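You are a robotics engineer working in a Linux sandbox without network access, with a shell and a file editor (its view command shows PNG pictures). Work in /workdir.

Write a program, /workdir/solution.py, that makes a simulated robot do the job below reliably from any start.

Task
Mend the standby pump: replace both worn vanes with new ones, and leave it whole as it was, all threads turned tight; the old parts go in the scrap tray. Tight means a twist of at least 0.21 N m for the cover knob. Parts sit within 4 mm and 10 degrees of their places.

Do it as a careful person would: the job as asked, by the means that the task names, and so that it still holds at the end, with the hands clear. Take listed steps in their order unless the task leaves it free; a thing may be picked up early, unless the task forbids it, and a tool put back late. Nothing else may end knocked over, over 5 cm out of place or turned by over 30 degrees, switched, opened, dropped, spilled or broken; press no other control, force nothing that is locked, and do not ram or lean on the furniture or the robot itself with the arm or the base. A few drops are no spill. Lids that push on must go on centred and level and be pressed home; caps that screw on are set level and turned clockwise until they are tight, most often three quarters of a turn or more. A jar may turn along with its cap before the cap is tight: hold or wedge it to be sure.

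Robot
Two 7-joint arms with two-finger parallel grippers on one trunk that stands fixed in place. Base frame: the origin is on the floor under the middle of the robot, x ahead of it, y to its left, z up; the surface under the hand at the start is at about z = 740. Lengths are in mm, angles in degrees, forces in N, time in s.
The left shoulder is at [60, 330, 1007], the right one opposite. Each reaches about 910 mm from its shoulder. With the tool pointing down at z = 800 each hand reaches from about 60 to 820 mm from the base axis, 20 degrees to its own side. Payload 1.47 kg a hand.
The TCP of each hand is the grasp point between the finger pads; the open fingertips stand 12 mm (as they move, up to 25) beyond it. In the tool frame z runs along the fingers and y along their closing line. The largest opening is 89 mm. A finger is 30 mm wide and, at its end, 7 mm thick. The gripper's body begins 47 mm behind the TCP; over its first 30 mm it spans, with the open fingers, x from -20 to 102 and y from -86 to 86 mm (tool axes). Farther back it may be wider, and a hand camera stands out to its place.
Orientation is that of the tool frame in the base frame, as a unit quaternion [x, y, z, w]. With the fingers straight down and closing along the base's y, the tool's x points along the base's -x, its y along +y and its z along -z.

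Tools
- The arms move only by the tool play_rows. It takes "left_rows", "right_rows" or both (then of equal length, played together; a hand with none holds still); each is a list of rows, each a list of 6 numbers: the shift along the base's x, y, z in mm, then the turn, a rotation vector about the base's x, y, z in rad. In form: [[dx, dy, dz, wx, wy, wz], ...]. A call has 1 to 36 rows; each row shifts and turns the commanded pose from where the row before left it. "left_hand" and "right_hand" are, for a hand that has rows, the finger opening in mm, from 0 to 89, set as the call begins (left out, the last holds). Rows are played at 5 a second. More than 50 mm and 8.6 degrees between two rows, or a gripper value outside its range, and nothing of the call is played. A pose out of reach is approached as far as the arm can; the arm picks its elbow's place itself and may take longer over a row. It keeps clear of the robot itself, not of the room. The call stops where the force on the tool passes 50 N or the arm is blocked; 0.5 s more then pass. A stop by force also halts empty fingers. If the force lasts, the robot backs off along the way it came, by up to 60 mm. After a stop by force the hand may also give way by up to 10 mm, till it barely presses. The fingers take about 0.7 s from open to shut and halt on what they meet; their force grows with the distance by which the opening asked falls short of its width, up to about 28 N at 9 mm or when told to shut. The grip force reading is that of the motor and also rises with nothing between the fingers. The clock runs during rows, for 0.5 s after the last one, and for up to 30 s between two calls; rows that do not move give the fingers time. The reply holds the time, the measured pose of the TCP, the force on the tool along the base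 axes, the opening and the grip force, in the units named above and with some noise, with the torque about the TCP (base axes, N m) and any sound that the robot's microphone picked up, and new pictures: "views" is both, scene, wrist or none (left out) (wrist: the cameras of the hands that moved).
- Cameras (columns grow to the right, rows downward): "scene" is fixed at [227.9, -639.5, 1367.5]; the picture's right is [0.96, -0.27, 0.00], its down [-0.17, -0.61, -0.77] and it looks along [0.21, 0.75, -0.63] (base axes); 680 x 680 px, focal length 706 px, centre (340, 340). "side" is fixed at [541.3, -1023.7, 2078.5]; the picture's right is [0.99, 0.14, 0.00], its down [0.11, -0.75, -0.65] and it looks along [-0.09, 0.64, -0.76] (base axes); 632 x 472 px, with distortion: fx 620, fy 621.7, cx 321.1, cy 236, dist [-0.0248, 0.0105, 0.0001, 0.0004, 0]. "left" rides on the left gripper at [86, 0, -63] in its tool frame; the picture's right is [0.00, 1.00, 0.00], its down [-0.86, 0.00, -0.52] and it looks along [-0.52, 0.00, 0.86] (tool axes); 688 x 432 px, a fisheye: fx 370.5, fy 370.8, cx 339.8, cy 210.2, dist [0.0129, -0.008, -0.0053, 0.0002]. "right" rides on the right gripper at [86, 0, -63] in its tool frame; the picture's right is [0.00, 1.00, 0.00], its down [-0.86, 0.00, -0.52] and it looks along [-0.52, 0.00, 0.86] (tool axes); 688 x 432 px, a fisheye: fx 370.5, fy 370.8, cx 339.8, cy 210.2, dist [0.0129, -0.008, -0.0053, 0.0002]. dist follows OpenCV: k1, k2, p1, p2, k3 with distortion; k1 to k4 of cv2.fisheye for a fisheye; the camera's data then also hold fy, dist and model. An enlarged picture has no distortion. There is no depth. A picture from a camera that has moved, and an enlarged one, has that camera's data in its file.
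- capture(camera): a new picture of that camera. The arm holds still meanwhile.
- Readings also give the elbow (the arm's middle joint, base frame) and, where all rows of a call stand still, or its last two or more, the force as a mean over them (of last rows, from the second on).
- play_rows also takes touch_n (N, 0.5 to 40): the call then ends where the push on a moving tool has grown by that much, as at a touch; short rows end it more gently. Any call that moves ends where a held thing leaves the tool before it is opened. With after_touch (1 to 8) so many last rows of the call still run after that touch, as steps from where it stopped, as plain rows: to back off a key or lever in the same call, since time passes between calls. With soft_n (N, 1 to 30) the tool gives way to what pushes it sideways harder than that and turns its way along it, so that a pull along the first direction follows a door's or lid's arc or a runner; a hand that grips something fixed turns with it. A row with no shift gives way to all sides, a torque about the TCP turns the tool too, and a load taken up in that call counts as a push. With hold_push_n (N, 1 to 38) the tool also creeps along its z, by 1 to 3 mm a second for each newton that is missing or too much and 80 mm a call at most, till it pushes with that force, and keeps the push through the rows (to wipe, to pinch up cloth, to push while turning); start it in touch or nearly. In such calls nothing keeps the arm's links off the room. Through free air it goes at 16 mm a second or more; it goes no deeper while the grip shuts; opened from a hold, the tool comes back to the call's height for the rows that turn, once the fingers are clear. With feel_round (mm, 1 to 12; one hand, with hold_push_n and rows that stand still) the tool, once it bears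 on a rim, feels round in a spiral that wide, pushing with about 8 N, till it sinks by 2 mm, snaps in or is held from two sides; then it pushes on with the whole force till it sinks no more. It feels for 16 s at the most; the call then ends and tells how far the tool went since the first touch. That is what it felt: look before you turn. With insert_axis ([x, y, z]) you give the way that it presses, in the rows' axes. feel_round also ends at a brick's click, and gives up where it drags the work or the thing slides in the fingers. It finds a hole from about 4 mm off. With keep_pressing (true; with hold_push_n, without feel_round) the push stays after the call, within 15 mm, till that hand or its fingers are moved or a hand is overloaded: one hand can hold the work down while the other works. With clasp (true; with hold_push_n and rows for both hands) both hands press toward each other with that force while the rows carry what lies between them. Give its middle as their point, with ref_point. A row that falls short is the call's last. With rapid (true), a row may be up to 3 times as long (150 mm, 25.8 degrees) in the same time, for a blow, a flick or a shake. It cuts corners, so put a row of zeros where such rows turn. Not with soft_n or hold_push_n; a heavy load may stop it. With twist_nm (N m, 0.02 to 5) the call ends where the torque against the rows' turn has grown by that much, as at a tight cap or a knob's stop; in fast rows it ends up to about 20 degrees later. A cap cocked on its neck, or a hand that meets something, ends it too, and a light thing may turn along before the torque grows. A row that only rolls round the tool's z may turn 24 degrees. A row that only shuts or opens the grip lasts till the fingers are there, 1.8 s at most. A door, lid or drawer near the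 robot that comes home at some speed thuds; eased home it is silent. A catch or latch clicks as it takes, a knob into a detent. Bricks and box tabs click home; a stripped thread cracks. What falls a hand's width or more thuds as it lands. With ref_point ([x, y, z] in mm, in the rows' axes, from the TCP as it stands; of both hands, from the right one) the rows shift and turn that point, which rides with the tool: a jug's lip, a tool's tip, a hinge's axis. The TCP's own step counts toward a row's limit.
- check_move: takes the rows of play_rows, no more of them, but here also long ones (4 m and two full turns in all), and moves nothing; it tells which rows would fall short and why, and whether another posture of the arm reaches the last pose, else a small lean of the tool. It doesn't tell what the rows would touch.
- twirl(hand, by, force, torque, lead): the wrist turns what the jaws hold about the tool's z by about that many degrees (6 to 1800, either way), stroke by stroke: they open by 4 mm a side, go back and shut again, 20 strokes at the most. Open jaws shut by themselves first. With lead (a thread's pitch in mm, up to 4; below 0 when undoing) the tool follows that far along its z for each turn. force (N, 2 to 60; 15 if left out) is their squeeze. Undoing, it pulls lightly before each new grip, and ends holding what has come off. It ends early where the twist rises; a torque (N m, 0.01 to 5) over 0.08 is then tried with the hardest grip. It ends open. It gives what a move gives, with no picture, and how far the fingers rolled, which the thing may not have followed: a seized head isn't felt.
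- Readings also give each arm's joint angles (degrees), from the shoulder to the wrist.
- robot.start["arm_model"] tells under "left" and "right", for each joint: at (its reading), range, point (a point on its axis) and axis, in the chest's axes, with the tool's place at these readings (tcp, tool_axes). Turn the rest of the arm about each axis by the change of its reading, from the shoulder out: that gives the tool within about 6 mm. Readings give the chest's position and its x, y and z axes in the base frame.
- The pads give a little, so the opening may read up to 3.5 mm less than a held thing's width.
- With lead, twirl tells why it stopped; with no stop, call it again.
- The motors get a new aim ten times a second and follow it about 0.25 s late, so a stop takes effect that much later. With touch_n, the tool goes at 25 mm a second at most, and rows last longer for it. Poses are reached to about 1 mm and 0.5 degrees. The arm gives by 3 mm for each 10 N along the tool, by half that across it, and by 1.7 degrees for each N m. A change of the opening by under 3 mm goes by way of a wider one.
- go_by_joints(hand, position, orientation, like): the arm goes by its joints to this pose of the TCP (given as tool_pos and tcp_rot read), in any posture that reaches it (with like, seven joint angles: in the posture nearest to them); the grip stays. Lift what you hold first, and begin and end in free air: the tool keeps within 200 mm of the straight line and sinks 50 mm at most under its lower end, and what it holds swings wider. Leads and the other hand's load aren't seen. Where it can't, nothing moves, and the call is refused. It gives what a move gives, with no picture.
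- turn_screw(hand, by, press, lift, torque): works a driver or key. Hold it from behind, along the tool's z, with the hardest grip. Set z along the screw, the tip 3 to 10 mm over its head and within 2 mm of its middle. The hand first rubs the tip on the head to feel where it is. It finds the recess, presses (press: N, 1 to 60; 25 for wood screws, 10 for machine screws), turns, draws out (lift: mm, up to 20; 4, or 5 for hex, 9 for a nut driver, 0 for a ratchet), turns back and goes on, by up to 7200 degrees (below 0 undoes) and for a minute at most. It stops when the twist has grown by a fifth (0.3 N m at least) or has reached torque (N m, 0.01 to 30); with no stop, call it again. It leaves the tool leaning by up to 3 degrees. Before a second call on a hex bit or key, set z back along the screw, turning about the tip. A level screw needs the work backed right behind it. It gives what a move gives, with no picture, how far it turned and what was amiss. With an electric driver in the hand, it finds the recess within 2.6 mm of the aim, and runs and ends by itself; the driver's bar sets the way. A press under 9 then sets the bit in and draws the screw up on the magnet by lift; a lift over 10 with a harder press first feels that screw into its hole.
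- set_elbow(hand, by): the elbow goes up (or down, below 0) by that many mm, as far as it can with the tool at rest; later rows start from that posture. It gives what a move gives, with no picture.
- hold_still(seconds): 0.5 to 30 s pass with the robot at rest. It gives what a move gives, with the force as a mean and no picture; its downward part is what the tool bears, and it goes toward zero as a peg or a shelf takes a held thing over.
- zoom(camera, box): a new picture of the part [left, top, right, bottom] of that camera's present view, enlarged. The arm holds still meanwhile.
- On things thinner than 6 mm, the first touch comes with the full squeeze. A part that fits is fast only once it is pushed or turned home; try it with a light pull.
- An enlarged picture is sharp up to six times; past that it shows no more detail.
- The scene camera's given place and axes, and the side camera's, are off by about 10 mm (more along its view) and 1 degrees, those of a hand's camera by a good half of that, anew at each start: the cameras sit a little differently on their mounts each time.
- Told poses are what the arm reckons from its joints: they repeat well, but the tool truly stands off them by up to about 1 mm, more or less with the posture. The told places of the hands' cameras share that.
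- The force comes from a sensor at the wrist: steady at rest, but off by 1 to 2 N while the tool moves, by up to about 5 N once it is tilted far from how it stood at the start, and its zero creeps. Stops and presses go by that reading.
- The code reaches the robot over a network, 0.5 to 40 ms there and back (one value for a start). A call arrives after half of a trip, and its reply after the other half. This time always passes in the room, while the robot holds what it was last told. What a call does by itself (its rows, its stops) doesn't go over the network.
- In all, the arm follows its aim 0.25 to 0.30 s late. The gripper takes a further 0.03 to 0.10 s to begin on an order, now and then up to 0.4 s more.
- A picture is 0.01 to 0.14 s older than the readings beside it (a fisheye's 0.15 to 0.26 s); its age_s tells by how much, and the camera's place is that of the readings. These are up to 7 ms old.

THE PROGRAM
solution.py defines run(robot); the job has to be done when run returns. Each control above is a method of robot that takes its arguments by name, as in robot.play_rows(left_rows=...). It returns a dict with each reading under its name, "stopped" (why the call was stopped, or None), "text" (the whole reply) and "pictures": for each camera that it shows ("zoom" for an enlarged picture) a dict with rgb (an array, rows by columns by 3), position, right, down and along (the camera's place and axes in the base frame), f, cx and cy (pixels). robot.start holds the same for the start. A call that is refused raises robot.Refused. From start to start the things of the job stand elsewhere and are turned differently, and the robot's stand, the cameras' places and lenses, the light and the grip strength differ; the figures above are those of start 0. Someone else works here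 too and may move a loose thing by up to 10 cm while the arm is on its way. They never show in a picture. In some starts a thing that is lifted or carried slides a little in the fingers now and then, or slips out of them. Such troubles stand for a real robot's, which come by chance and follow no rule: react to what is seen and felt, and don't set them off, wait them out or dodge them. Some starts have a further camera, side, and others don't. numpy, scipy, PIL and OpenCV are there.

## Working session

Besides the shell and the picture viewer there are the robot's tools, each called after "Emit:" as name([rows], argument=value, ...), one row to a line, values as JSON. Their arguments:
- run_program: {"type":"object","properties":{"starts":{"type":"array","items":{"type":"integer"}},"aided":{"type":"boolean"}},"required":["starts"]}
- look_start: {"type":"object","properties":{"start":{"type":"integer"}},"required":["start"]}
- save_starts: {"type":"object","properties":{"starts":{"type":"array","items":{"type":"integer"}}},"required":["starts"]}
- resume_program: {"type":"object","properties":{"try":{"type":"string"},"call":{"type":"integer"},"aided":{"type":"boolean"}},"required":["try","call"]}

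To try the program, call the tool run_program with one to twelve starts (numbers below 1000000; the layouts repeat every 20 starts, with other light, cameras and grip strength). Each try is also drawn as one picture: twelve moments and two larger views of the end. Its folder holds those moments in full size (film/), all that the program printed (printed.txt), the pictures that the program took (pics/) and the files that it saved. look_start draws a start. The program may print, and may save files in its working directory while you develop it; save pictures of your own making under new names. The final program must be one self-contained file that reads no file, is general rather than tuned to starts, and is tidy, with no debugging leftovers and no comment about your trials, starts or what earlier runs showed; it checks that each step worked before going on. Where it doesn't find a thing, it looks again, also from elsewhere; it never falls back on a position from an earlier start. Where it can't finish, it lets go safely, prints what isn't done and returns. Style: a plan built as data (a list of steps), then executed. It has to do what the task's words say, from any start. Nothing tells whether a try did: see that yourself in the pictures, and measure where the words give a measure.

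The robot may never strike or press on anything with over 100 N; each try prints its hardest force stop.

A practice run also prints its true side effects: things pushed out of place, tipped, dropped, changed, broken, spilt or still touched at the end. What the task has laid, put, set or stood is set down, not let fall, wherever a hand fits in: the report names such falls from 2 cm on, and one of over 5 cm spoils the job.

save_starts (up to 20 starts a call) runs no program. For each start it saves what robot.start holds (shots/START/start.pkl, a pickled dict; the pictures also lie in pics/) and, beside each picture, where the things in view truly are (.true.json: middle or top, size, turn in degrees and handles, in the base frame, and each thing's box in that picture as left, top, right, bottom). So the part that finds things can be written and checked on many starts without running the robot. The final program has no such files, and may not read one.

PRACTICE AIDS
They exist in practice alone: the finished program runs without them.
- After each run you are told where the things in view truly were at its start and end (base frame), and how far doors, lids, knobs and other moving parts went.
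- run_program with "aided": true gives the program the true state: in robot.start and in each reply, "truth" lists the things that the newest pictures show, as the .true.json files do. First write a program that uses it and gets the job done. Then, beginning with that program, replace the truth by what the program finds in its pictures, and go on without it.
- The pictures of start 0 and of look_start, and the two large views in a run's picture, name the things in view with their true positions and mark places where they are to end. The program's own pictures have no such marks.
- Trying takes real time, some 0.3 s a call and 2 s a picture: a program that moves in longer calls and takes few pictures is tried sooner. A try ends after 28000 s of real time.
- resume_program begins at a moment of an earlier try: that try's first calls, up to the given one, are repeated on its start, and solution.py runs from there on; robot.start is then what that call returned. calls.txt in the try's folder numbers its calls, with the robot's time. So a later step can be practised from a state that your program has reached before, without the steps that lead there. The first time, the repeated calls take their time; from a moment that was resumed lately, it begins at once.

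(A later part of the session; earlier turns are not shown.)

```bash
cd /workdir; cat src/60*
```

```text
# ---------------------------------------------------------------- picking and placing

HOVER = frame((0, 0, -36))
SPARE_PLACES = [(-135, 0, 0), (-135, 170, 0), (-135, -170, 0), (110, 200, 0)]
NUDGES = [frame(), *(frame(1.3 * heading(a)) for a in range(0, 360, 60)),
          *(frame(2.6 * heading(a)) for a in range(15, 360, 30))]

Goal = namedtuple("Goal", "pose cost", defaults=(0,))
Move = namedtuple("Move", "arm grip opening goal")


def pinches(part, terrain):
    """The grips by which a part can be had as it lies, upright or leaning, with the fingers clear of the ground."""
    handle = part.kind.handle.surface(1)
    centre = carry(part.pose, part.kind.handle.corners.mean(0))
    for closing in (s * c for c in part.kind.closings for s in (1, -1)):
        across, depths = part.pose[:3, :3] @ closing, handle @ closing
        if abs(across[2]) > 0.6:
            continue
        face, width = carry(part.pose, handle[depths > depths.max() - 0.6]), np.ptp(depths)
        along = unit(across * across[2] - UP)
        upright = frame(centre)
        upright[:3, :3] = np.array([np.cross(across, along), across, along]).T
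        tip = fingertip(width)
        for lean, shift in itertools.product(range(-55, 56, 11), range(-20, 21, 8)):
            pose = upright @ frame(turn=(0, lean, 0)) @ frame((shift, 0, 12 - tip))
            lack = 0.7 - terrain.gap(carry(pose, skin_of_fingers(round(width) + 4)))
            pose = pose @ frame((0, 0, max(lack, 0) / pose[2, 2]))
            x, _, z = carry(inv(pose), face).T
            pinched = np.sum((abs(x) < 15) & (z < tip) & (z > tip - 42))
            if pinched >= 8:
                yield Grip(inv(part.pose) @ pose, width, 1000 / np.sqrt(pinched))


def plan_move(bench, part, grips, goals, arms):
    """The cheapest way of gripping a part that also serves to bring it to one of the goals, or None."""
    terrain = bench.terrain(part)
    held = bench.holder_of(part)
    if held:
        arms, grips = [arm for arm in arms if arm is held], [Grip(inv(held.hold), held.width, 0)]
    if not (arms and grips and goals):
        return None
    in_part = np.array([grip.pose for grip in grips])
    picks, places = part.pose @ in_part, np.array([goal.pose for goal in goals]) @ in_part[:, None]
    turns = 20 * norm(places[..., :3, :3] - picks[:, None, :3, :3], axis=(-1, -2))
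    fixed = turns + np.add.outer([grip.cost for grip in grips], [goal.cost for goal in goals])
    costs = np.array([fixed + arm.strain(places) + (0 if held else arm.strain(picks)[:, None]) + 100 * (arm is not arms[0])
                      for arm in arms])

    def fits(pose, width, opening, margin):
        return all(terrain.gap(carry(pose, hand_points(o)), margin) > 0 for o in (round(width), opening))

    @functools.lru_cache(None)
    def pick_opening(g):
        openings = (round(grips[g].width + slack) for slack in (15, 8))
        return next((o for o in openings if (held or fits(picks[g], grips[g].width, o, 1))
                     and not pierces(part, grips[g].pose, o)), None)

    @functools.lru_cache(None)
    def pick_reached(a, g):
        return bool(held) or arms[a].reaches(picks[g] @ HOVER, picks[g])

    refusals = 0
    for index in np.argsort(costs, axis=None)[:min(np.isfinite(costs).sum(), 20000)]:
        a, g, k = np.unravel_index(index, costs.shape)
        opening = pick_opening(g)
        if opening and fits(places[g, k], grips[g].width, opening, 1) and pick_reached(a, g):
            if arms[a].reaches(raised(picks[g], 40), raised(places[g, k], 40), places[g, k]):
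                return Move(arms[a], grips[g], opening, goals[k].pose)
            refusals += 1
            if refusals > 40:
                break
    return None


def pierces(part, grip_pose, opening):
    points = carry(grip_pose, hand_points(opening))
    return any(solid.depth(points).max() > 0 for solid in part.kind.solids)


def back_out(arm):
    arm.shift(arm.pose[:3, :3] @ place_of(HOVER), 60)


def reach_for(bench, part, arm, grip, opening):
    """Brings the open fingers round a part, after a last look at it from just above."""
    bench.use(arm).travel(part.pose @ grip.pose @ HOVER, bench.terrain(), opening)
    if not bench.confirm(part, arm.look(part.points)):
        raise Trouble(f"the {part.name} is not where it was")
    part.note_seat()
    pose = part.pose @ grip.pose
    grounded = bench.terrain(part).gap(carry(pose, hand_points(round(grip.width)))) < 3
    arm.move(pose @ HOVER, 30)
    touched = arm.feel(pose @ frame((0, 0, 6 * grounded)), 3, 12 if grounded else 20)
    if touched and carry(inv(pose), arm.place)[2] < -4 - 2 * grounded:
        back_out(arm)
        part.known = False
        raise Trouble(f"the fingers met something on their way to the {part.name}")
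    if touched:
        arm.shift(-arm.pose[:3, 2] * max(fingertip(grip.width) - fingertip(opening), 0))


def pick(bench, part, move):
    arm, width = move.arm, move.grip.width
    reach_for(bench, part, arm, move.grip, move.opening)
    arm.set_opening(0)
    if not 0.6 * width < arm.opening < width + 3:
        arm.set_opening(move.opening)
        back_out(arm)
        part.known = False
        raise Trouble(f"the fingers missed the {part.name}")
    arm.take(part, width)
    lift(bench, arm)


def clearance(bench, arm, pose):
    """How far the load has to rise from a pose, with the hand, to be clear of all round it."""
    points = carry(pose @ inv(arm.hold), arm.points())
    return max(CARRY_GAP - bench.terrain().gap(points, 4), 0)


def lift(bench, arm):
    """Raises the load clear; where it sticks, the hand gives way sideways."""
    clear = raised(arm.pose, clearance(bench, arm, arm.load.pose))
    if arm.feel(clear, 12, 25) and arm.move(clear, 15, soft_n=3):
        raise Trouble(f"the {arm.load.name} is stuck")


def hover(bench, arm, goal, least=0):
    """Carries the load to just over a goal."""
    arm.travel(raised(goal, max(clearance(bench, arm, goal), least)) @ inv(arm.hold), bench.terrain())


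def gauge_load(bench, arm, views=None):
    """Sees how the load now sits in the fingers, in which it may have slid."""
    part = arm.load
    views = views or [arm.look(part.points)]
    pinch = arm.pose @ frame((0, 0, fingertip(arm.width) - 8))
    spreads = (1.5, 0.5, 2, 0.6, 3, 1.5) if len(views) == 1 else (3, 1, 3, 0.6, 6, 0.4)
    slid = (frame(slide * pinch[:3, 2]) @ part.pose for slide in (0, 4, 8))
    fits = [refit(part.kind, pose, views, bench.bodies(), spreads, axes=pinch) for pose in slid]
    fit = fits[np.argmax([fit.support - 0.03 * k for k, fit in enumerate(fits)])]
    if fit.support > FAINT:
        part.pose = fit.pose
        arm.take(part, arm.width)


def height_over(arm, goal):
    return (arm.load.middle - carry(goal, arm.load.kind.middle))[2]


def lower(arm, goal, force=4, beyond=6):
    """Lowers the load toward a goal till it meets something; tells how far over the goal it then is."""
    arm.feel(raised(goal, -beyond) @ inv(arm.hold), force)
    return height_over(arm, goal)


def align(arm, goal):
    """Sets the load right over a goal, at its present height."""
    arm.move(raised(goal, height_over(arm, goal)) @ inv(arm.hold), 30)


def sink(arm, goal, nudges):
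    """Lowers the load into a seat. Where it catches, it is eased off and tried a little to the side."""
    deepest, tries = np.inf, [goal]
    while tries:
        aim = tries.pop(0)
        align(arm, aim)
        height = lower(arm, aim)
        if height < 6:
            return
        if height < deepest - 4:
            deepest, tries = height, [aim @ nudge for nudge in nudges]
        arm.shift(3 * UP)
    raise Trouble(f"the {arm.load.name} does not go down into its seat")


def release(arm, goal, opening):
    """Lets go of the load, which has come to rest at the goal's height."""
    arm.load.pose = raised(arm.load.pose, -height_over(arm, goal))
    arm.load = None
    arm.set_opening(opening)
    back_out(arm)


def leave(bench, arm, goal, opening):
    """Lets go of the load, and looks whether it has stayed."""
    part = arm.load
    release(arm, goal, opening)
    bench.confirm(part, arm.look(part.points), (2, 2, 1.5, 1.5, 1.5, 3))


def set_down(bench, arm, goal, opening):
    part = arm.load
    hover(bench, arm, goal, 28)
    gauge_load(bench, arm)
    align(arm, goal)
    if lower(arm, goal, 3, 14) > 10:
        bench.rule_out(part.points)
        lift(bench, arm)
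        raise Trouble(f"something is in the way under the {part.name}")
    leave(bench, arm, goal, opening)


def spare_goals(bench, part, wish, stances, arm):
    """Poses in which a part can rest on bare bench in an arm's reach, as near to the wished place as there is room."""
    terrain = bench.free_ground(part)
    yaw = bearing(bench.pump[:, 0])
    shifts = sorted((np.array([x, y, 0]) for x in range(-360, 361, 12) for y in range(-360, 361, 12)), key=norm)
    footprint = carry(part.kind.resting(UP, wish, yaw), part.kind.skin[::3])
    margin = 16 if len(stances) == 1 else 40
    place = next((wish + shift for shift in shifts if 300 < arm.distance_to(wish + shift) < 640
                  and terrain.gap(footprint + shift, margin) > -1), None)
    if place is None:
        return []
    goals = [Goal(part.kind.resting(up, place, yaw + turn), cost) for up, cost in stances for turn in range(0, 360, 30)]
    return [goal for goal in goals if terrain.gap(carry(goal.pose, part.kind.skin[::3]), 14) > -1]


def regrasp(bench, part, arm):
    """Moves a part that an arm cannot work with as it lies to a better stance or place."""
    grips = [*part.kind.grips, *pinches(part, bench.terrain(part))]
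    here = np.array([*part.middle[:2], bench.pump[2, 3]])
    for wish in (here, *carry(bench.pump, SPARE_PLACES)):
        move = plan_move(bench, part, grips, spare_goals(bench, part, wish, part.kind.stances, arm), bench.arms)
        if move:
            if not move.arm.load:
                pick(bench, part, move)
            return set_down(bench, move.arm, move.goal, move.opening)
    part.known = bool(bench.holder_of(part))
    raise Trouble(f"the {part.name} lies where the fingers cannot get at it")


def bring(bench, part, arrived, goals, place, arms, any_grip=False):
    """Gets a part to where arrived() holds: goals() lists the poses to aim for and place puts it into one."""
    for _ in range(5):
        if not part.known:
            bench.locate(part)
        held = bench.holder_of(part)
        if not held and arrived():
            return
        aims = goals()
        bench.unwind()
        move = plan_move(bench, part, part.kind.grips, aims, arms)
        if not move and any_grip:
            move = plan_move(bench, part, list(pinches(part, bench.terrain(part))), aims, arms)
        if not move:
            regrasp(bench, part, arms[0])
            continue
        if not held:
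            pick(bench, part, move)
        place(bench, move.arm, move.goal, move.opening)
    raise Trouble(f"the {part.name} does not stay where it is put")
```

```bash
cd /workdir; cat src/70*; cat x/dev.py; cat cfg.py mk.py lg.sh show.py ed.py dv.py
```

```text
# ---------------------------------------------------------------- the steps of the job

# Yaw, pitch and distance of the views from which a hand's camera is calibrated on the pump.
CALIBRATION = [(30, 0, 225), (80, 35, 235), (130, 0, 320), (180, 0, 205), (225, 35, 240), (270, -12, 240)]
KNOB_SEATS = {"left": frame(STUD_PLACES[0] + EAR_TOP * UP), "right": frame(STUD_PLACES[1] + EAR_TOP * UP)}
COVER_SEAT = frame(RIM * UP)
TIGHT = 0.3
VANE_NAMES = ("first", "second")


def pump_sightings(bench):
    """Rough poses of the pump: from the fixed cameras and the hands as they stand, then from other lookouts."""
    pictures = [bench.robot.capture(camera=name)["pictures"][name] for name in bench.robot.start["pictures"]]
    poses = [pose for picture in pictures for pose in knob_pairs(View(picture), BENCH_HEIGHT)]
    yield from sorted(poses, key=lambda p: -sum(norm(place_of(p) - place_of(q)) < 40 for q in poses))
    for arm, y, yaw in itertools.product(bench.arms, (180, 20), (0, 180)):
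        bench.use(arm).travel(tool((400, arm.sign * y, arm.home[2]), arm.sign * yaw), bench.terrain())
        yield from knob_pairs(arm.look(), BENCH_HEIGHT)


def calibrate(bench, arm):
    """Fits the pump and the hand camera's mount to pictures from all round it, which are returned.

    The pictures tell heights least well, so the bench keeps its given height if they nearly agree with it."""
    terrain, views = bench.terrain(), []
    arm.mount = frame()
    for yaw, pitch, distance in CALIBRATION:
        bench.use(arm).travel(arm.viewpoint(carry(bench.pump, 80 * UP), arm.sign * yaw, pitch, distance), terrain)
        views.append(arm.look())
    ring = carry(bench.pump, [radius * way for radius in (140, 180, 220) for way in ROUND])
    arm.bench = np.median(np.vstack([sample(v.rgb, v.project(ring[v.sees(ring, bench.bodies())])) for v in views]), 0)
    for view in views:
        view.bench = arm.bench
    knobs = [Piece(KNOB, seat, RED) for seat in KNOB_SEATS.values()]
    fit = fit_edges(views, knobs, bench.pump, (12, 12, 10, 0.01, 0.01, 3), (20, 12, 7, 4, 2.5), mount_spreads=(7, 7, 15, 1, 1, 1))
    fit = fit_edges(views, [*knobs, Piece(COVER, COVER_SEAT, VIOLET)], fit.pose, (10, 10, 10, 0.01, 0.01, 3), (2.5, 1.5, 1),
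                    mount_spreads=(6, 6, 6, 1, 1, 1))
    lack = BENCH_HEIGHT - fit.pose[2, 3]
    lack *= abs(lack) < 4.5
    arm.mount = inv(views[0].told) @ raised(views[0].pose, lack)
    for view in views:
        view.mount = arm.mount
    return fit._replace(pose=raised(fit.pose, lack)), views


def set_pump(bench, pose):
    bench.pump = pose
    bench.add("cover", COVER_KIND, [pose @ COVER_SEAT])
    bench.add("rotor", FULL_ROTOR, [pose @ frame(ROTOR_PLACE)])
    for side, seat in KNOB_SEATS.items():
        bench.add(f"{side} knob", KNOB_KIND, [pose @ seat, raised(pose @ seat, THREAD_LENGTH)])


def find_pump(bench):
    for pose in pump_sightings(bench):
        set_pump(bench, pose)
        for arm in (bench.right, bench.left):
            fit, arm.first_views = calibrate(bench, arm)
            if fit.support < FAINT:
                break
            set_pump(bench, fit.pose)
        else:
            bench.bare = bare_bench(bench.left.first_views + bench.right.first_views, bench.terrain())
            return
    raise Trouble("the pump was not found")


def find_thing(bench, name, kind):
    part = bench.add(name, kind)
    if not any(bench.seek(part, arm.first_views, place_of(bench.pump), 420) for arm in bench.arms):
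        bench.locate(part)


def find_new_vanes(bench):
    seats = [bench.parts["holder"].pose @ frame(place) for place in HOLDER_SLOTS]
    seats.sort(key=lambda seat: norm(place_of(seat) - place_of(bench.pump)))
    seats = [seat @ spin(180 * (seat[:3, 0] @ bench.pump[:3, 0] < 0)) for seat in seats]
    vanes = [bench.add(f"{name} new vane", NEW_VANE, [seat]) for name, seat in zip(VANE_NAMES, seats)]
    for vane in vanes:
        if not bench.examine(vane, vane.pose):
            bench.locate(vane)


def twirl(bench, arm, knob, by, **options):
    """Turns a knob on its stud till the wrist tells of a stop, which is returned."""
    yaw = arm.mid_yaw + 120 * np.sign(by)
    knob.pose = raised(knob.seats[0], knob.pose[2, 3] - knob.seats[0][2, 3])
    grip = KNOB_KIND.grips[0]._replace(pose=frame(KNOB_GRIP * UP, (yaw - bearing(knob.pose[:, 0])) * UP) @ DOWN)
    reach_for(bench, knob, arm, grip, 48)
    lowest = place_of(knob.seats[0]) + KNOB_GRIP * UP
    for _ in range(6):
        for _ in range(2):
            arm.move(tool(lowest + np.clip(arm.place[2] - lowest[2], 0, THREAD_LENGTH) * UP, yaw))
        stopped = arm.call("twirl", hand=arm.side, by=by, lead=float(np.sign(by) * THREAD_PITCH), **options)
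        knob.pose = arm.pose @ inv(grip.pose)
        if stopped:
            return stopped
    return ""


def on_stud(knob):
    return any(knob.astray(seat) < 5 for seat in knob.seats)


def unscrew(bench, side):
    knob, arm = bench.parts[f"{side} knob"], getattr(bench, side)
    if not knob.known:
        bench.locate(knob)
    if arm.load or not on_stud(knob):
        return
    if "come off" not in twirl(bench, arm, knob, -720, force=25):
        arm.set_opening(48)
        back_out(arm)
        knob.known = False
        raise Trouble(f"the {knob.name} has not come off")
    arm.take(knob, KNOB_KIND.grips[0].width)
    lift(bench, arm)


def set_aside(bench, name, side, wish):
    part, arm = bench.parts[name], getattr(bench, side)

    def aside():
        return part.pose[2, 2] > 0.99 and part.pose[2, 3] < bench.pump[2, 3] + 4 and arm.distance_to(part.middle) < 660

    bring(bench, part, aside, lambda: spare_goals(bench, part, carry(bench.pump, wish), [(UP, 0)], arm), set_down, [arm])


def slot_seat(bench, rotor, angle):
    """The pose of a vane in the rotor's slot at an angle: its outer edge stands just off the bore."""
    slot = rotor @ spin(angle)
    ahead, beside, _ = carry(inv(slot), place_of(bench.pump))
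    return slot @ frame((ahead + np.sqrt(BORE_RADIUS ** 2 - beside ** 2) - 16.3, 0, 0))


def vane_colours(bench, seat, views):
    """How black and how brown the top of a vane in this seat would look in the views."""
    top = carry(seat, [(x, y, 44) for x in range(-10, 11, 2) for y in (-1, 0, 1)])
    return np.array([np.mean([sample(view.likeness(colour), view.project(top)) for view in views]) for colour in (BLACK, BROWN)])


def rotor_views(bench):
    centre = bench.pump @ frame(ROTOR_PLACE)
    views = bench.views_of(carry(centre, 44 * UP), 160, carry(centre, drum(46, (15, 44)).corners))
    if not views:
        raise Trouble("no hand can get a view of the rotor")
    return views


def inspect_rotor(bench):
    """Finds the rotor's slots, and tells the worn vanes, which are brown, from the sound black ones."""
    views, quarters = rotor_views(bench), range(0, 360, 90)
    rotor = max((bench.pump @ frame(ROTOR_PLACE, a * UP) for a in range(0, 90, 2)),
                key=lambda pose: sum(vane_colours(bench, slot_seat(bench, pose, a), views).max() for a in quarters))
    vanes = [Piece(VANE, inv(rotor) @ slot_seat(bench, rotor, a), None, True) for a in quarters]
    fit = fit_edges(views, [Piece(ROTOR, frame(), None, True), *vanes], rotor, (1.5, 1.5, 1, 0.01, 0.01, 3), (2.5, 1.5, 1, 0.7),
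                    [(PUMP, bench.pump)])
    seats = [slot_seat(bench, fit.pose, a) for a in quarters]
    colours = [vane_colours(bench, seat, views) for seat in seats]
    worn = [seat for seat, (black, brown) in zip(seats, colours) if brown > max(black, 0.25)]
    if fit.support < FAINT or len(worn) != 2:
        raise Trouble(f"{len(worn)} worn vanes were seen in the rotor")
    bench.add("rotor", ROTOR_KIND, [fit.pose])
    for k, seat in enumerate(seats):
        bench.add(f"end of slot {k}", SLOT_END_KIND, [seat])
    for k, seat in enumerate(seat for seat in seats if not any(seat is other for other in worn)):
        bench.add(f"{VANE_NAMES[k]} sound vane", NEW_VANE, [seat])
    for name, seat, other in zip(VANE_NAMES, worn, worn[::-1]):
        bench.add(f"{name} worn vane", WORN_VANE, [seat, other])
        bench.parts[f"{name} new vane"].seats[:0] = [seat, other]


def in_tray(bench, vane):
    return TRAY_ROOM.depth(carry(inv(bench.parts["tray"].pose), vane.middle)) > 0


def lay_in_tray(bench, arm, goal, opening):
    """Lays the held vane on the tray's floor. One that is held on end is leant over, to sink down flat."""
    vane, tray = arm.load, bench.parts["tray"]
    in_tray_frame = inv(tray.pose) @ goal
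    arm.travel(raised(goal, 21 + CARRY_GAP) @ inv(arm.hold), bench.terrain())
    if not bench.confirm(tray, arm.look(), (3, 3, 0.1, 0.01, 0.01, 3)):
        raise Trouble("the tray is not where it was")
    goal = tray.pose @ in_tray_frame
    align(arm, goal)
    if lower(arm, goal, 3) > 12:
        lift(bench, arm)
        tray.known = False
        raise Trouble("something is in the way in the tray")
    arm.load, vane.known = None, False
    arm.set_opening(opening + 6)
    back_out(arm)


def scrap(bench, name):
    vane, tray = bench.parts[name], bench.parts["tray"]

    def goals():
        if not tray.known:
            bench.locate(tray)
        terrain, poses = bench.terrain(vane), []
        for lean, side, yaw in itertools.product((20, 90, 160), (25, -25), (0, 180)):
            for up in ((0, s * np.sin(np.radians(lean)), np.cos(np.radians(lean))) for s in (1, -1)):
                poses.append(tray.pose @ WORN_VANE.resting(np.array(up), np.array([side, 0, TRAY_FLOOR]), yaw))
        return [Goal(pose, -50 * terrain.gap(carry(pose, WORN_VANE.skin), 8)) for pose in poses]

    if not tray.known:
        bench.locate(tray)
    bring(bench, vane, lambda: in_tray(bench, vane), goals, lay_in_tray, bench.arms, any_grip=True)


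def lower_into_slot(bench, arm, goal, opening):
    """The hand's own camera sees the held vane edge on, so the other hand looks too; both views are pinned on the rotor."""
    vane, rotor = arm.load, bench.parts["rotor"]
    hover(bench, arm, goal)
    points = np.vstack([vane.points, rotor.points])
    views = [arm.look(points), *bench.side_views(arm, points)]
    for view in views:
        fit = fit_edges([view], [Piece(ROTOR, frame(), None, True)], rotor.pose, (2, 2, 0.05, 0.01, 0.01, 0.01), (4, 2.5, 1.5, 1),
                        [*bench.bodies(rotor), (VANE, vane.pose)])
        if fit.support > FAINT:
            view.mount = inv(view.told) @ rotor.pose @ inv(fit.pose) @ view.pose
    gauge_load(bench, arm, views)
    outward = np.sign(goal[:3, 0] @ (place_of(goal) - place_of(rotor.pose)))
    steps = [(1, 0), (-1, 0), (0, 0.9), (0, -0.9), (2, 0), (-2, 0), (1.5, 1.5), (1.5, -1.5)]
    sink(arm, goal @ frame((0.4 * outward, 0, 0)), [frame((along * outward, across, 0)) for along, across in steps])
    release(arm, goal, opening)
    vane.known = bench.examine(vane, goal)


def fit_vane(bench, name):
    vane = bench.parts[name]
    seat = vane.seats[0]
    goals = [Goal(seat @ twin, 200 * bool(k)) for k, twin in enumerate(NEW_VANE.twins)]
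    bring(bench, vane, lambda: vane.astray(seat) < 3.5, lambda: goals, lower_into_slot, [bench.left])


def check_rotor(bench):
    """Sees that a black vane is down in each of the four slots, and refits any that is not."""
    views = rotor_views(bench)
    vanes = [part for part in bench.parts.values() if part.kind is NEW_VANE]
    for vane in vanes:
        fit = refit(NEW_VANE, vane.seats[0], views, bench.bodies(vane), (2, 2, 2, 2, 2, 2), (3, 1.5, 1))
        vane.pose, vane.known = fit.pose, fit.support > LIKELY
    for vane in vanes:
        fit_vane(bench, vane.name)


def lower_over_studs(bench, arm, goal, opening):
    hover(bench, arm, goal)
    gauge_load(bench, arm)
    turns = [spin(0.8), spin(-0.8)] * (arm.load.kind is COVER_KIND)
    sink(arm, goal, [*NUDGES[:7], *turns, *NUDGES[7:]])
    leave(bench, arm, goal, opening)


def fit_cover(bench):
    cover = bench.parts["cover"]
    bring(bench, cover, lambda: cover.astray(cover.seats[0]) < 3, lambda: [Goal(cover.seats[0])], lower_over_studs, [bench.left])


def tighten(bench, side):
    knob, arm = bench.parts[f"{side} knob"], getattr(bench, side)
    goals = [Goal(knob.seats[1] @ twin) for twin in KNOB_KIND.twins]
    bring(bench, knob, lambda: on_stud(knob), lambda: goals, lower_over_studs, [arm])
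    stopped = twirl(bench, arm, knob, 720, torque=TIGHT)
    back_out(arm)
    if "rose to the torque" not in stopped:
        knob.known = False
        raise Trouble(f"the {knob.name} has not come tight")
    knob.pose = knob.seats[0]
    if not bench.confirm(knob, arm.look(knob.points), (1, 1, 3, 0.1, 0.1, 0.1)) or knob.astray(knob.seats[0]) > 3.5:
        twirl(bench, arm, knob, -90, force=60)
        raise Trouble(f"the {knob.name} is tight before it is down")


def check_tray(bench):
    tray = bench.parts["tray"]
    if not bench.examine(tray, tray.pose):
        bench.locate(tray)
    for name in VANE_NAMES:
        vane = bench.parts[f"{name} worn vane"]
        vane.known = in_tray(bench, vane) and bench.examine(vane, vane.pose)
        scrap(bench, vane.name)


def clear_hands(bench):
    for arm in bench.arms:
        if arm.load:
            lift(bench, arm)
            regrasp(bench, arm.load, arm)
    for arm in bench.arms:
        bench.park(arm)


# ---------------------------------------------------------------- the plan

Step = namedtuple("Step", "text action arguments", defaults=((),))

PLAN = [
    Step("find the pump and calibrate the hand cameras on it", find_pump),
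    Step("find the scrap tray", find_thing, ("tray", TRAY_KIND)),
    Step("find the vane holder", find_thing, ("holder", HOLDER_KIND)),
    Step("find the new vanes", find_new_vanes),
    Step("unscrew the left knob", unscrew, ("left",)),
    Step("set the left knob aside", set_aside, ("left knob", "left", (-75, 145, 0))),
    Step("unscrew the right knob", unscrew, ("right",)),
    Step("set the right knob aside", set_aside, ("right knob", "right", (0, -145, 0))),
    Step("set the cover aside", set_aside, ("cover", "left", (110, 225, 0))),
    Step("find the worn vanes", inspect_rotor),
    Step("lay the first worn vane in the scrap tray", scrap, ("first worn vane",)),
    Step("lay the second worn vane in the scrap tray", scrap, ("second worn vane",)),
    Step("fit the first new vane", fit_vane, ("first new vane",)),
    Step("fit the second new vane", fit_vane, ("second new vane",)),
    Step("check the four vanes", check_rotor),
    Step("put the cover back", fit_cover),
    Step("screw the left knob tight", tighten, ("left",)),
    Step("screw the right knob tight", tighten, ("right",)),
    Step("check the scrap tray", check_tray),
    Step("take the hands clear", clear_hands),
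]
TRIES = 8


def attempt(bench, step):
    """Carries out a step, again and again if need be; tells whether it worked."""
    for _ in range(TRIES):
        try:
            step.action(bench, *step.arguments)
            return True
        except (Trouble, bench.robot.Refused) as trouble:
            print(f"trouble while trying to {step.text}: {trouble}")
    return False


def run(robot):
    bench = Bench(robot)
    for index, step in enumerate(PLAN):
        if not attempt(bench, step):
            attempt(bench, PLAN[-1])
            print("Not done:", "; ".join(left.text for left in PLAN[index:-1] or [step]))
            return
    print("The pump is mended.")
# dev harness (never part of the final program)
import pickle, time, os, traceback, json
np.set_printoptions(precision=1, suppress=True, linewidth=220)
CFG = json.load(open('/workdir/x/cfg.json')) if os.path.exists('/workdir/x/cfg.json') else {}
_log = open('log.txt', 'w'); D = dict(n=0, truth=[], pic=0, views=[])
def log(*a): print(*a, file=_log, flush=True)
KINDS = dict(KNOB_KIND=KNOB_KIND, COVER_KIND=COVER_KIND, NEW_VANE=NEW_VANE, WORN_VANE=WORN_VANE, HOLDER_KIND=HOLDER_KIND, TRAY_KIND=TRAY_KIND, ROTOR_KIND=ROTOR_KIND, FULL_ROTOR=FULL_ROTOR, SLOT_END_KIND=SLOT_END_KIND)
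TN = dict(KNOB_KIND='cover knob', COVER_KIND='pump cover', NEW_VANE='carbon vane', WORN_VANE='worn vane', TRAY_KIND='scrap tray')
def kname(k): return next(n for n, v in KINDS.items() if v is k)
def versus(kind, pose):
    if pose is None: return 'none'
    c = carry(pose, kind.middle); s = f'at {c} tilt {angle_between(pose[:3,2],UP):.1f} yaw {bearing(pose[:,0]):.1f}'
    ts = [t for t in D['truth'] if t['name'] == TN.get(kname(kind)) and 'centre' in t]
    if ts:
        t = min(ts, key=lambda t: norm(c - t['centre'])); s += f" | err {c - t['centre']} true tilt {t['tilt']} yaw {t['yaw']}"
    return s
class Proxy:
    def __init__(s, robot): s._r = robot; s.start = robot.start; s.Refused = robot.Refused; D['truth'] = robot.start.get('truth', [])
    def __getattr__(s, name):
        def f(**kw):
            try: r = getattr(s._r, name)(**kw)
            except s._r.Refused as e: log('   REFUSED', name, e); raise
            D['n'] += 1
            if r.get('truth'): D['truth'] = r['truth']
            if name in ('check_move',):
                if 'short' in r['text']: log('   check_move:', r['text'][:150].replace('\n', ' '))
                return r
            if name in ('capture', 'zoom'): return r
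            side = kw.get('hand') or ('left' if 'left_rows' in kw else 'right')
            if side + '_tool_pos' not in r: return r
            P = frame(r[side + '_tool_pos'], Rotation.from_quat(r[side + '_tcp_rot']).as_rotvec(degrees=True))
            o = {k: v for k, v in kw.items() if not k.endswith('rows') and k != 'hand'}
            extra = [l for l in r['text'].split('\n') if not l.startswith(('time', 'left', 'right', 'chest', 'stopped', 'strokes'))]
            log(f"  #{D['n']} t{r['time']} {name if name!='play_rows' else len(kw[side+'_rows'])} {side[0]} {coordinates(P, 150 if side=='left' else -150)} F{np.array(r[side+'_ft_force'])} op{r[side+'_opening']}" + (f" J{np.round(r[side+'_joint angles']).astype(int)}" if len(kw.get(side+'_rows','x'*9))>8 else ''), o or '', r['stopped'] or '', *extra)
            return r
        return f
def _wrap(name, show):
    f = globals()[name]
    def g(*a, **k):
        t = time.time(); D['depth'] = D.get('depth', 0) + 1
        try: r = f(*a, **k)
        finally: D['depth'] -= 1
        if D['depth'] == 0: log(f'   {name}', show(r, *a, **k), f'({time.time()-t:.1f}s)')
        return r
    globals()[name] = g
def _fit(r, kind, *a, **k):
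    if CFG.get('keep', True):
        vs = next(x for x in a if isinstance(x, list) and x and isinstance(x[0], View)); bodies = next((x for x in a if isinstance(x, list) and x and isinstance(x[0], tuple)), [])
        ids = []
        for v in vs:
            if not hasattr(v, 'id'):
                v.id = D['pic'] = D['pic'] + 1
                pickle.dump((v.picture, v.mount, v.bench, v.own[0][1], v.opening, D['truth']), open(f'view{v.id}.pkl', 'wb'))
            ids.append(v.id)
        D['fit'] = D.get('fit', 0) + 1
        names = {id(PUMP): 'PUMP', **{id(k_.shell): n for n, k_ in KINDS.items()}}
        pickle.dump(dict(kind=kname(kind), pose=r.pose, views=ids, first=a[0] if isinstance(a[0], np.ndarray) else None, bodies=[(names[id(s)], p) for s, p in bodies], truth=D['truth'], support=r.support), open(f"fit{D['fit']}.pkl", 'wb'))
    return f"[{D.get('fit')}] {kname(kind)} sup {r.support:.2f} " + versus(kind, r.pose)
for n in ('refit', 'polish'): _wrap(n, _fit)
_wrap('fit_edges', lambda r, views, pieces, pose, *a, **k: f'sup {r.support:.2f} at {place_of(r.pose)} yaw {bearing(r.pose[:,0]):.2f} moved {place_of(r.pose)-place_of(pose)} mount {place_of(views[0].mount)}')
_wrap('plan_move', lambda r, bench, part, grips, goals, arms: f'{part.name} {len(grips)}x{len(goals)} -> ' + ('NONE' if r is None else f'{r.arm.side} w{r.grip.width:.0f} o{r.opening} c{r.grip.cost:.0f} pick {r.arm.aim(part.pose@r.grip.pose)} place {r.arm.aim(r.goal@r.grip.pose)}'))
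_look = Arm.look
def look(s, points=None):
    v = _look(s, points); v.opening = s.opening; return v
Arm.look = look
_follow = Arm.follow
def follow(s, states, speed, **o):
    """deliberate drops: cfg drops = {part name: [fraction of the carry, ...]}"""
    plan = D['drops'].get(s.load.name) if s.load and speed == 80 else None
    if plan:
        f = plan.pop(0)
        if f is not None:
            st = list(paced(states, speed / 5, 8)); k = int(f * (len(st) - 1)); log('   DELIBERATE DROP', s.load.name, f)
            if k: s.play(st[:k + 1])
            st = st[k:k + 3]; s.play(st + st[-1:] * 2, round(s.width + 12)); s.set_opening(0); s.set_opening(0)
            return ''
    return _follow(s, states, speed, **o)
Arm.follow = follow
def save(bench, i):
    pickle.dump(dict(n=D['n'], step=i, pump=bench.pump, bare=bench.bare, parts=[(p.name, kname(p.kind), p.seats, p.pose, p.known) for p in bench.parts.values()],
        arms=[dict(mount=a.mount, bench=a.bench, load=a.load and a.load.name, hold=a.hold, width=a.width, home=a.home, first_pose=a.first_pose, pic=a.first_view.picture) for a in bench.arms]), open(f'state{i}.pkl', 'wb'))
def run(robot):
    robot = Proxy(robot); first = 0; D['drops'] = {k: list(v) for k, v in CFG.get('drops', {}).items()}
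    if CFG.get('random_drops'):
        rnd = np.random.default_rng(int(abs(np.sum(robot.start['pictures']['left']['rgb'], dtype=np.int64))) if robot.start.get('pictures') else None)
        for n, p in CFG['random_drops'].items():
            D['drops'][n] = [float(rnd.random()) if rnd.random() < q else None for q in p]
        log('DROPS', D['drops'])
    if CFG.get('resume'):
        S = pickle.load(open(min(CFG['resume'], key=lambda c: abs(c[1] - robot.start['time']))[0], 'rb')); first = S['step']; D['n'] = S['n']
        robot.start = dict(robot._r.hold_still(seconds=0.5)); D['n'] += 1; robot.start['pictures'] = {s: a['pic'] for s, a in zip(('left', 'right'), S['arms'])}
    bench = Bench(robot)
    if CFG.get('resume'):
        bench.pump, bench.bare = S['pump'], S['bare']
        for n, k, seats, pose, known in S['parts']:
            p = bench.add(n, KINDS[k], seats); p.pose, p.known = pose, known
        for a, d in zip(bench.arms, S['arms']):
            a.mount, a.bench, a.hold, a.width, a.home, a.first_pose = (d[k] for k in ('mount', 'bench', 'hold', 'width', 'home', 'first_pose')); a.load = d['load'] and bench.parts[d['load']]
    t0 = time.time()
    for i, step in enumerate(PLAN):
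        if i < first or i in CFG.get('skip', []): continue
        save(bench, i); log(f"STEP {i} {step.text}  call {D['n']} real {time.time()-t0:.0f}s")
        if i >= CFG.get('until', 99): break
        for k in range(CFG.get('tries', TRIES)):
            try: step.action(bench, *step.arguments); break
            except (Trouble, robot.Refused) as e: log('TROUBLE', e); print('trouble', step.text, e)
            except Exception: log(traceback.format_exc()); print(traceback.format_exc()); return
        else:
            save(bench, 100 + i); log('FAILED', step.text, 'call', D['n']); print('FAILED', step.text); return
    log('DONE', time.time() - t0); print('done')
import sys,json,subprocess
cfg=eval('dict('+(sys.argv[1] if len(sys.argv)>1 else '')+')')
if cfg.get('resume'):
    import pickle,re
    out=[]
    for a in cfg['resume'].split():
        run,k=a.split(':'); p=f'/workdir/runs/{run}/state{k}.pkl'; n=pickle.load(open(p,'rb'))['n']
        line=next(l for l in open(f'/workdir/runs/{run}/calls.txt') if re.match(rf'\s*{n}\b',l))
        print(run,'call',n,'|',line[:90].strip()); out.append((p,float(re.search(r'(\d+\.\d+)',line).group(1))))
    cfg['resume']=out
subprocess.run(['python3','/workdir/mk.py','/workdir/x/dev.py'])
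s=open('/workdir/solution.py').read()
import re
s=re.sub(r"CFG = json.load.*",lambda m:'CFG = '+repr(cfg),s); open('/workdir/solution.py','w').write(s)
compile(s,'s','exec')
import sys,glob
src='\n\n'.join(open(f).read() for f in sorted(glob.glob('/workdir/src/*.py')))
for t in sys.argv[1:]: src+='\n\n'+open(t).read()
open('/workdir/solution.py','w').write(src)
#!/bin/bash
# usage: lg.sh run from_step [to_step]
awk -v a="STEP $2 " -v b="STEP ${3:-99} " 'index($0,a)==1{p=1} index($0,b)==1{p=0} p' runs/$1/log.txt | sed -E "s/stopped in row ([0-9]+) \((left|right) hand\): the force on the tool changed.*/TOUCH\1/; s/np.float64//; s/ +/ /g; s/\[ /[/g; s/ \]/]/g; s/-0\.( |\])/0\1/g; s/ \([0-9.]+s\)//" | cut -c1-${W:-170}
from dv import *
g=use('00','10','2','30'); globals().update(g)
import time
np.set_printoptions(precision=1,suppress=True,linewidth=200)
from t_srch import draw
def getview(run,i):
    p,m,b,t,op,tr=pickle.load(open(f'runs/{run}/view{i}.pkl','rb')); v=View(p,m,b,[(fingers(op),t)]); v.truth=tr; v.tool=t; return v
def getfit(run,i):
    f=pickle.load(open(f'runs/{run}/fit{i}.pkl','rb')); f['kname']=f['kind']; f['kind']=g[f['kind']]; f['views']=[getview(run,k) for k in f['views']]
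    f['bodies']=[(PUMP if n=='PUMP' else g[n].shell,p) for n,p in f['bodies']]; f['terrain']=Terrain(place_of(f['bodies'][0][1]),f['bodies']); return f
def pic(f,v,pose=None,half=230):
    pose=f['pose'] if pose is None else pose; k=f['kind']
    c=v.project(carry(pose,k.middle)); r=0.75*k.size*v.pixels_per_mm(carry(pose,k.middle)); z=half/r
    M=np.array([[z,0,half-z*c[0]],[0,z,half-z*c[1]]]); im=cv2.warpAffine((255*(v.picture['rgb']/255.)**.65).astype(np.uint8),M,(2*half,2*half),flags=cv2.INTER_CUBIC)
    _,px,_=outline(v,k.solids,pose,f['bodies'],False)
    for u in (px-c)*z+half: cv2.circle(im,(int(round(u[0]*16)),int(round(u[1]*16))),18,(0,255,0),-1,cv2.LINE_AA,4)
    return im
if __name__=='__main__':
    ims=[]
    for a in sys.argv[1:]:
        run,ids=a.split(':')
        for i in ids.split(','):
            f=getfit(run,int(i)); ims+=[pic(f,v) for v in f['views'][:3]]
    tile(ims,3 if len(ims)!=4 else 4,scale=1 if len(ims)<7 else .75)
import glob
def sub(f,a,b):
    f=glob.glob(f'/workdir/src/{f}*.py')[0] if not f.endswith('.py') else f
    s=open(f).read(); assert s.count(a)==1,(f,s.count(a),a); open(f,'w').write(s.replace(a,b))
def cut(f,a,b,new=''):
    """replace from the start of a up to (not including) b"""
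    f=glob.glob(f'/workdir/src/{f}*.py')[0] if not f.endswith('.py') else f
    s=open(f).read(); assert s.count(a)==1,(f,s.count(a),a); i=s.index(a); j=s.index(b,i+1) if b else len(s); open(f,'w').write(s[:i]+new+s[j:])
import glob,pickle,sys
from PIL import Image
def use(*pats):
    g={}
    for p in pats:
        for f in sorted(glob.glob(f'/workdir/src/{p}*.py')): exec(compile(open(f).read(),f,'exec'),g)
    return g
def tile(ims,n,path='v/o.png',scale=1):
    import numpy as np,cv2
    h=max(i.shape[0] for i in ims); w=max(i.shape[1] for i in ims)
    M=np.zeros((h*((len(ims)+n-1)//n),w*n,3),np.uint8)
    for k,i in enumerate(ims): M[k//n*h:k//n*h+i.shape[0],k%n*w:k%n*w+i.shape[1]]=np.clip(i,0,255)
    if scale!=1: M=cv2.resize(M,None,fx=scale,fy=scale,interpolation=cv2.INTER_AREA)
    Image.fromarray(M).save(path)
```

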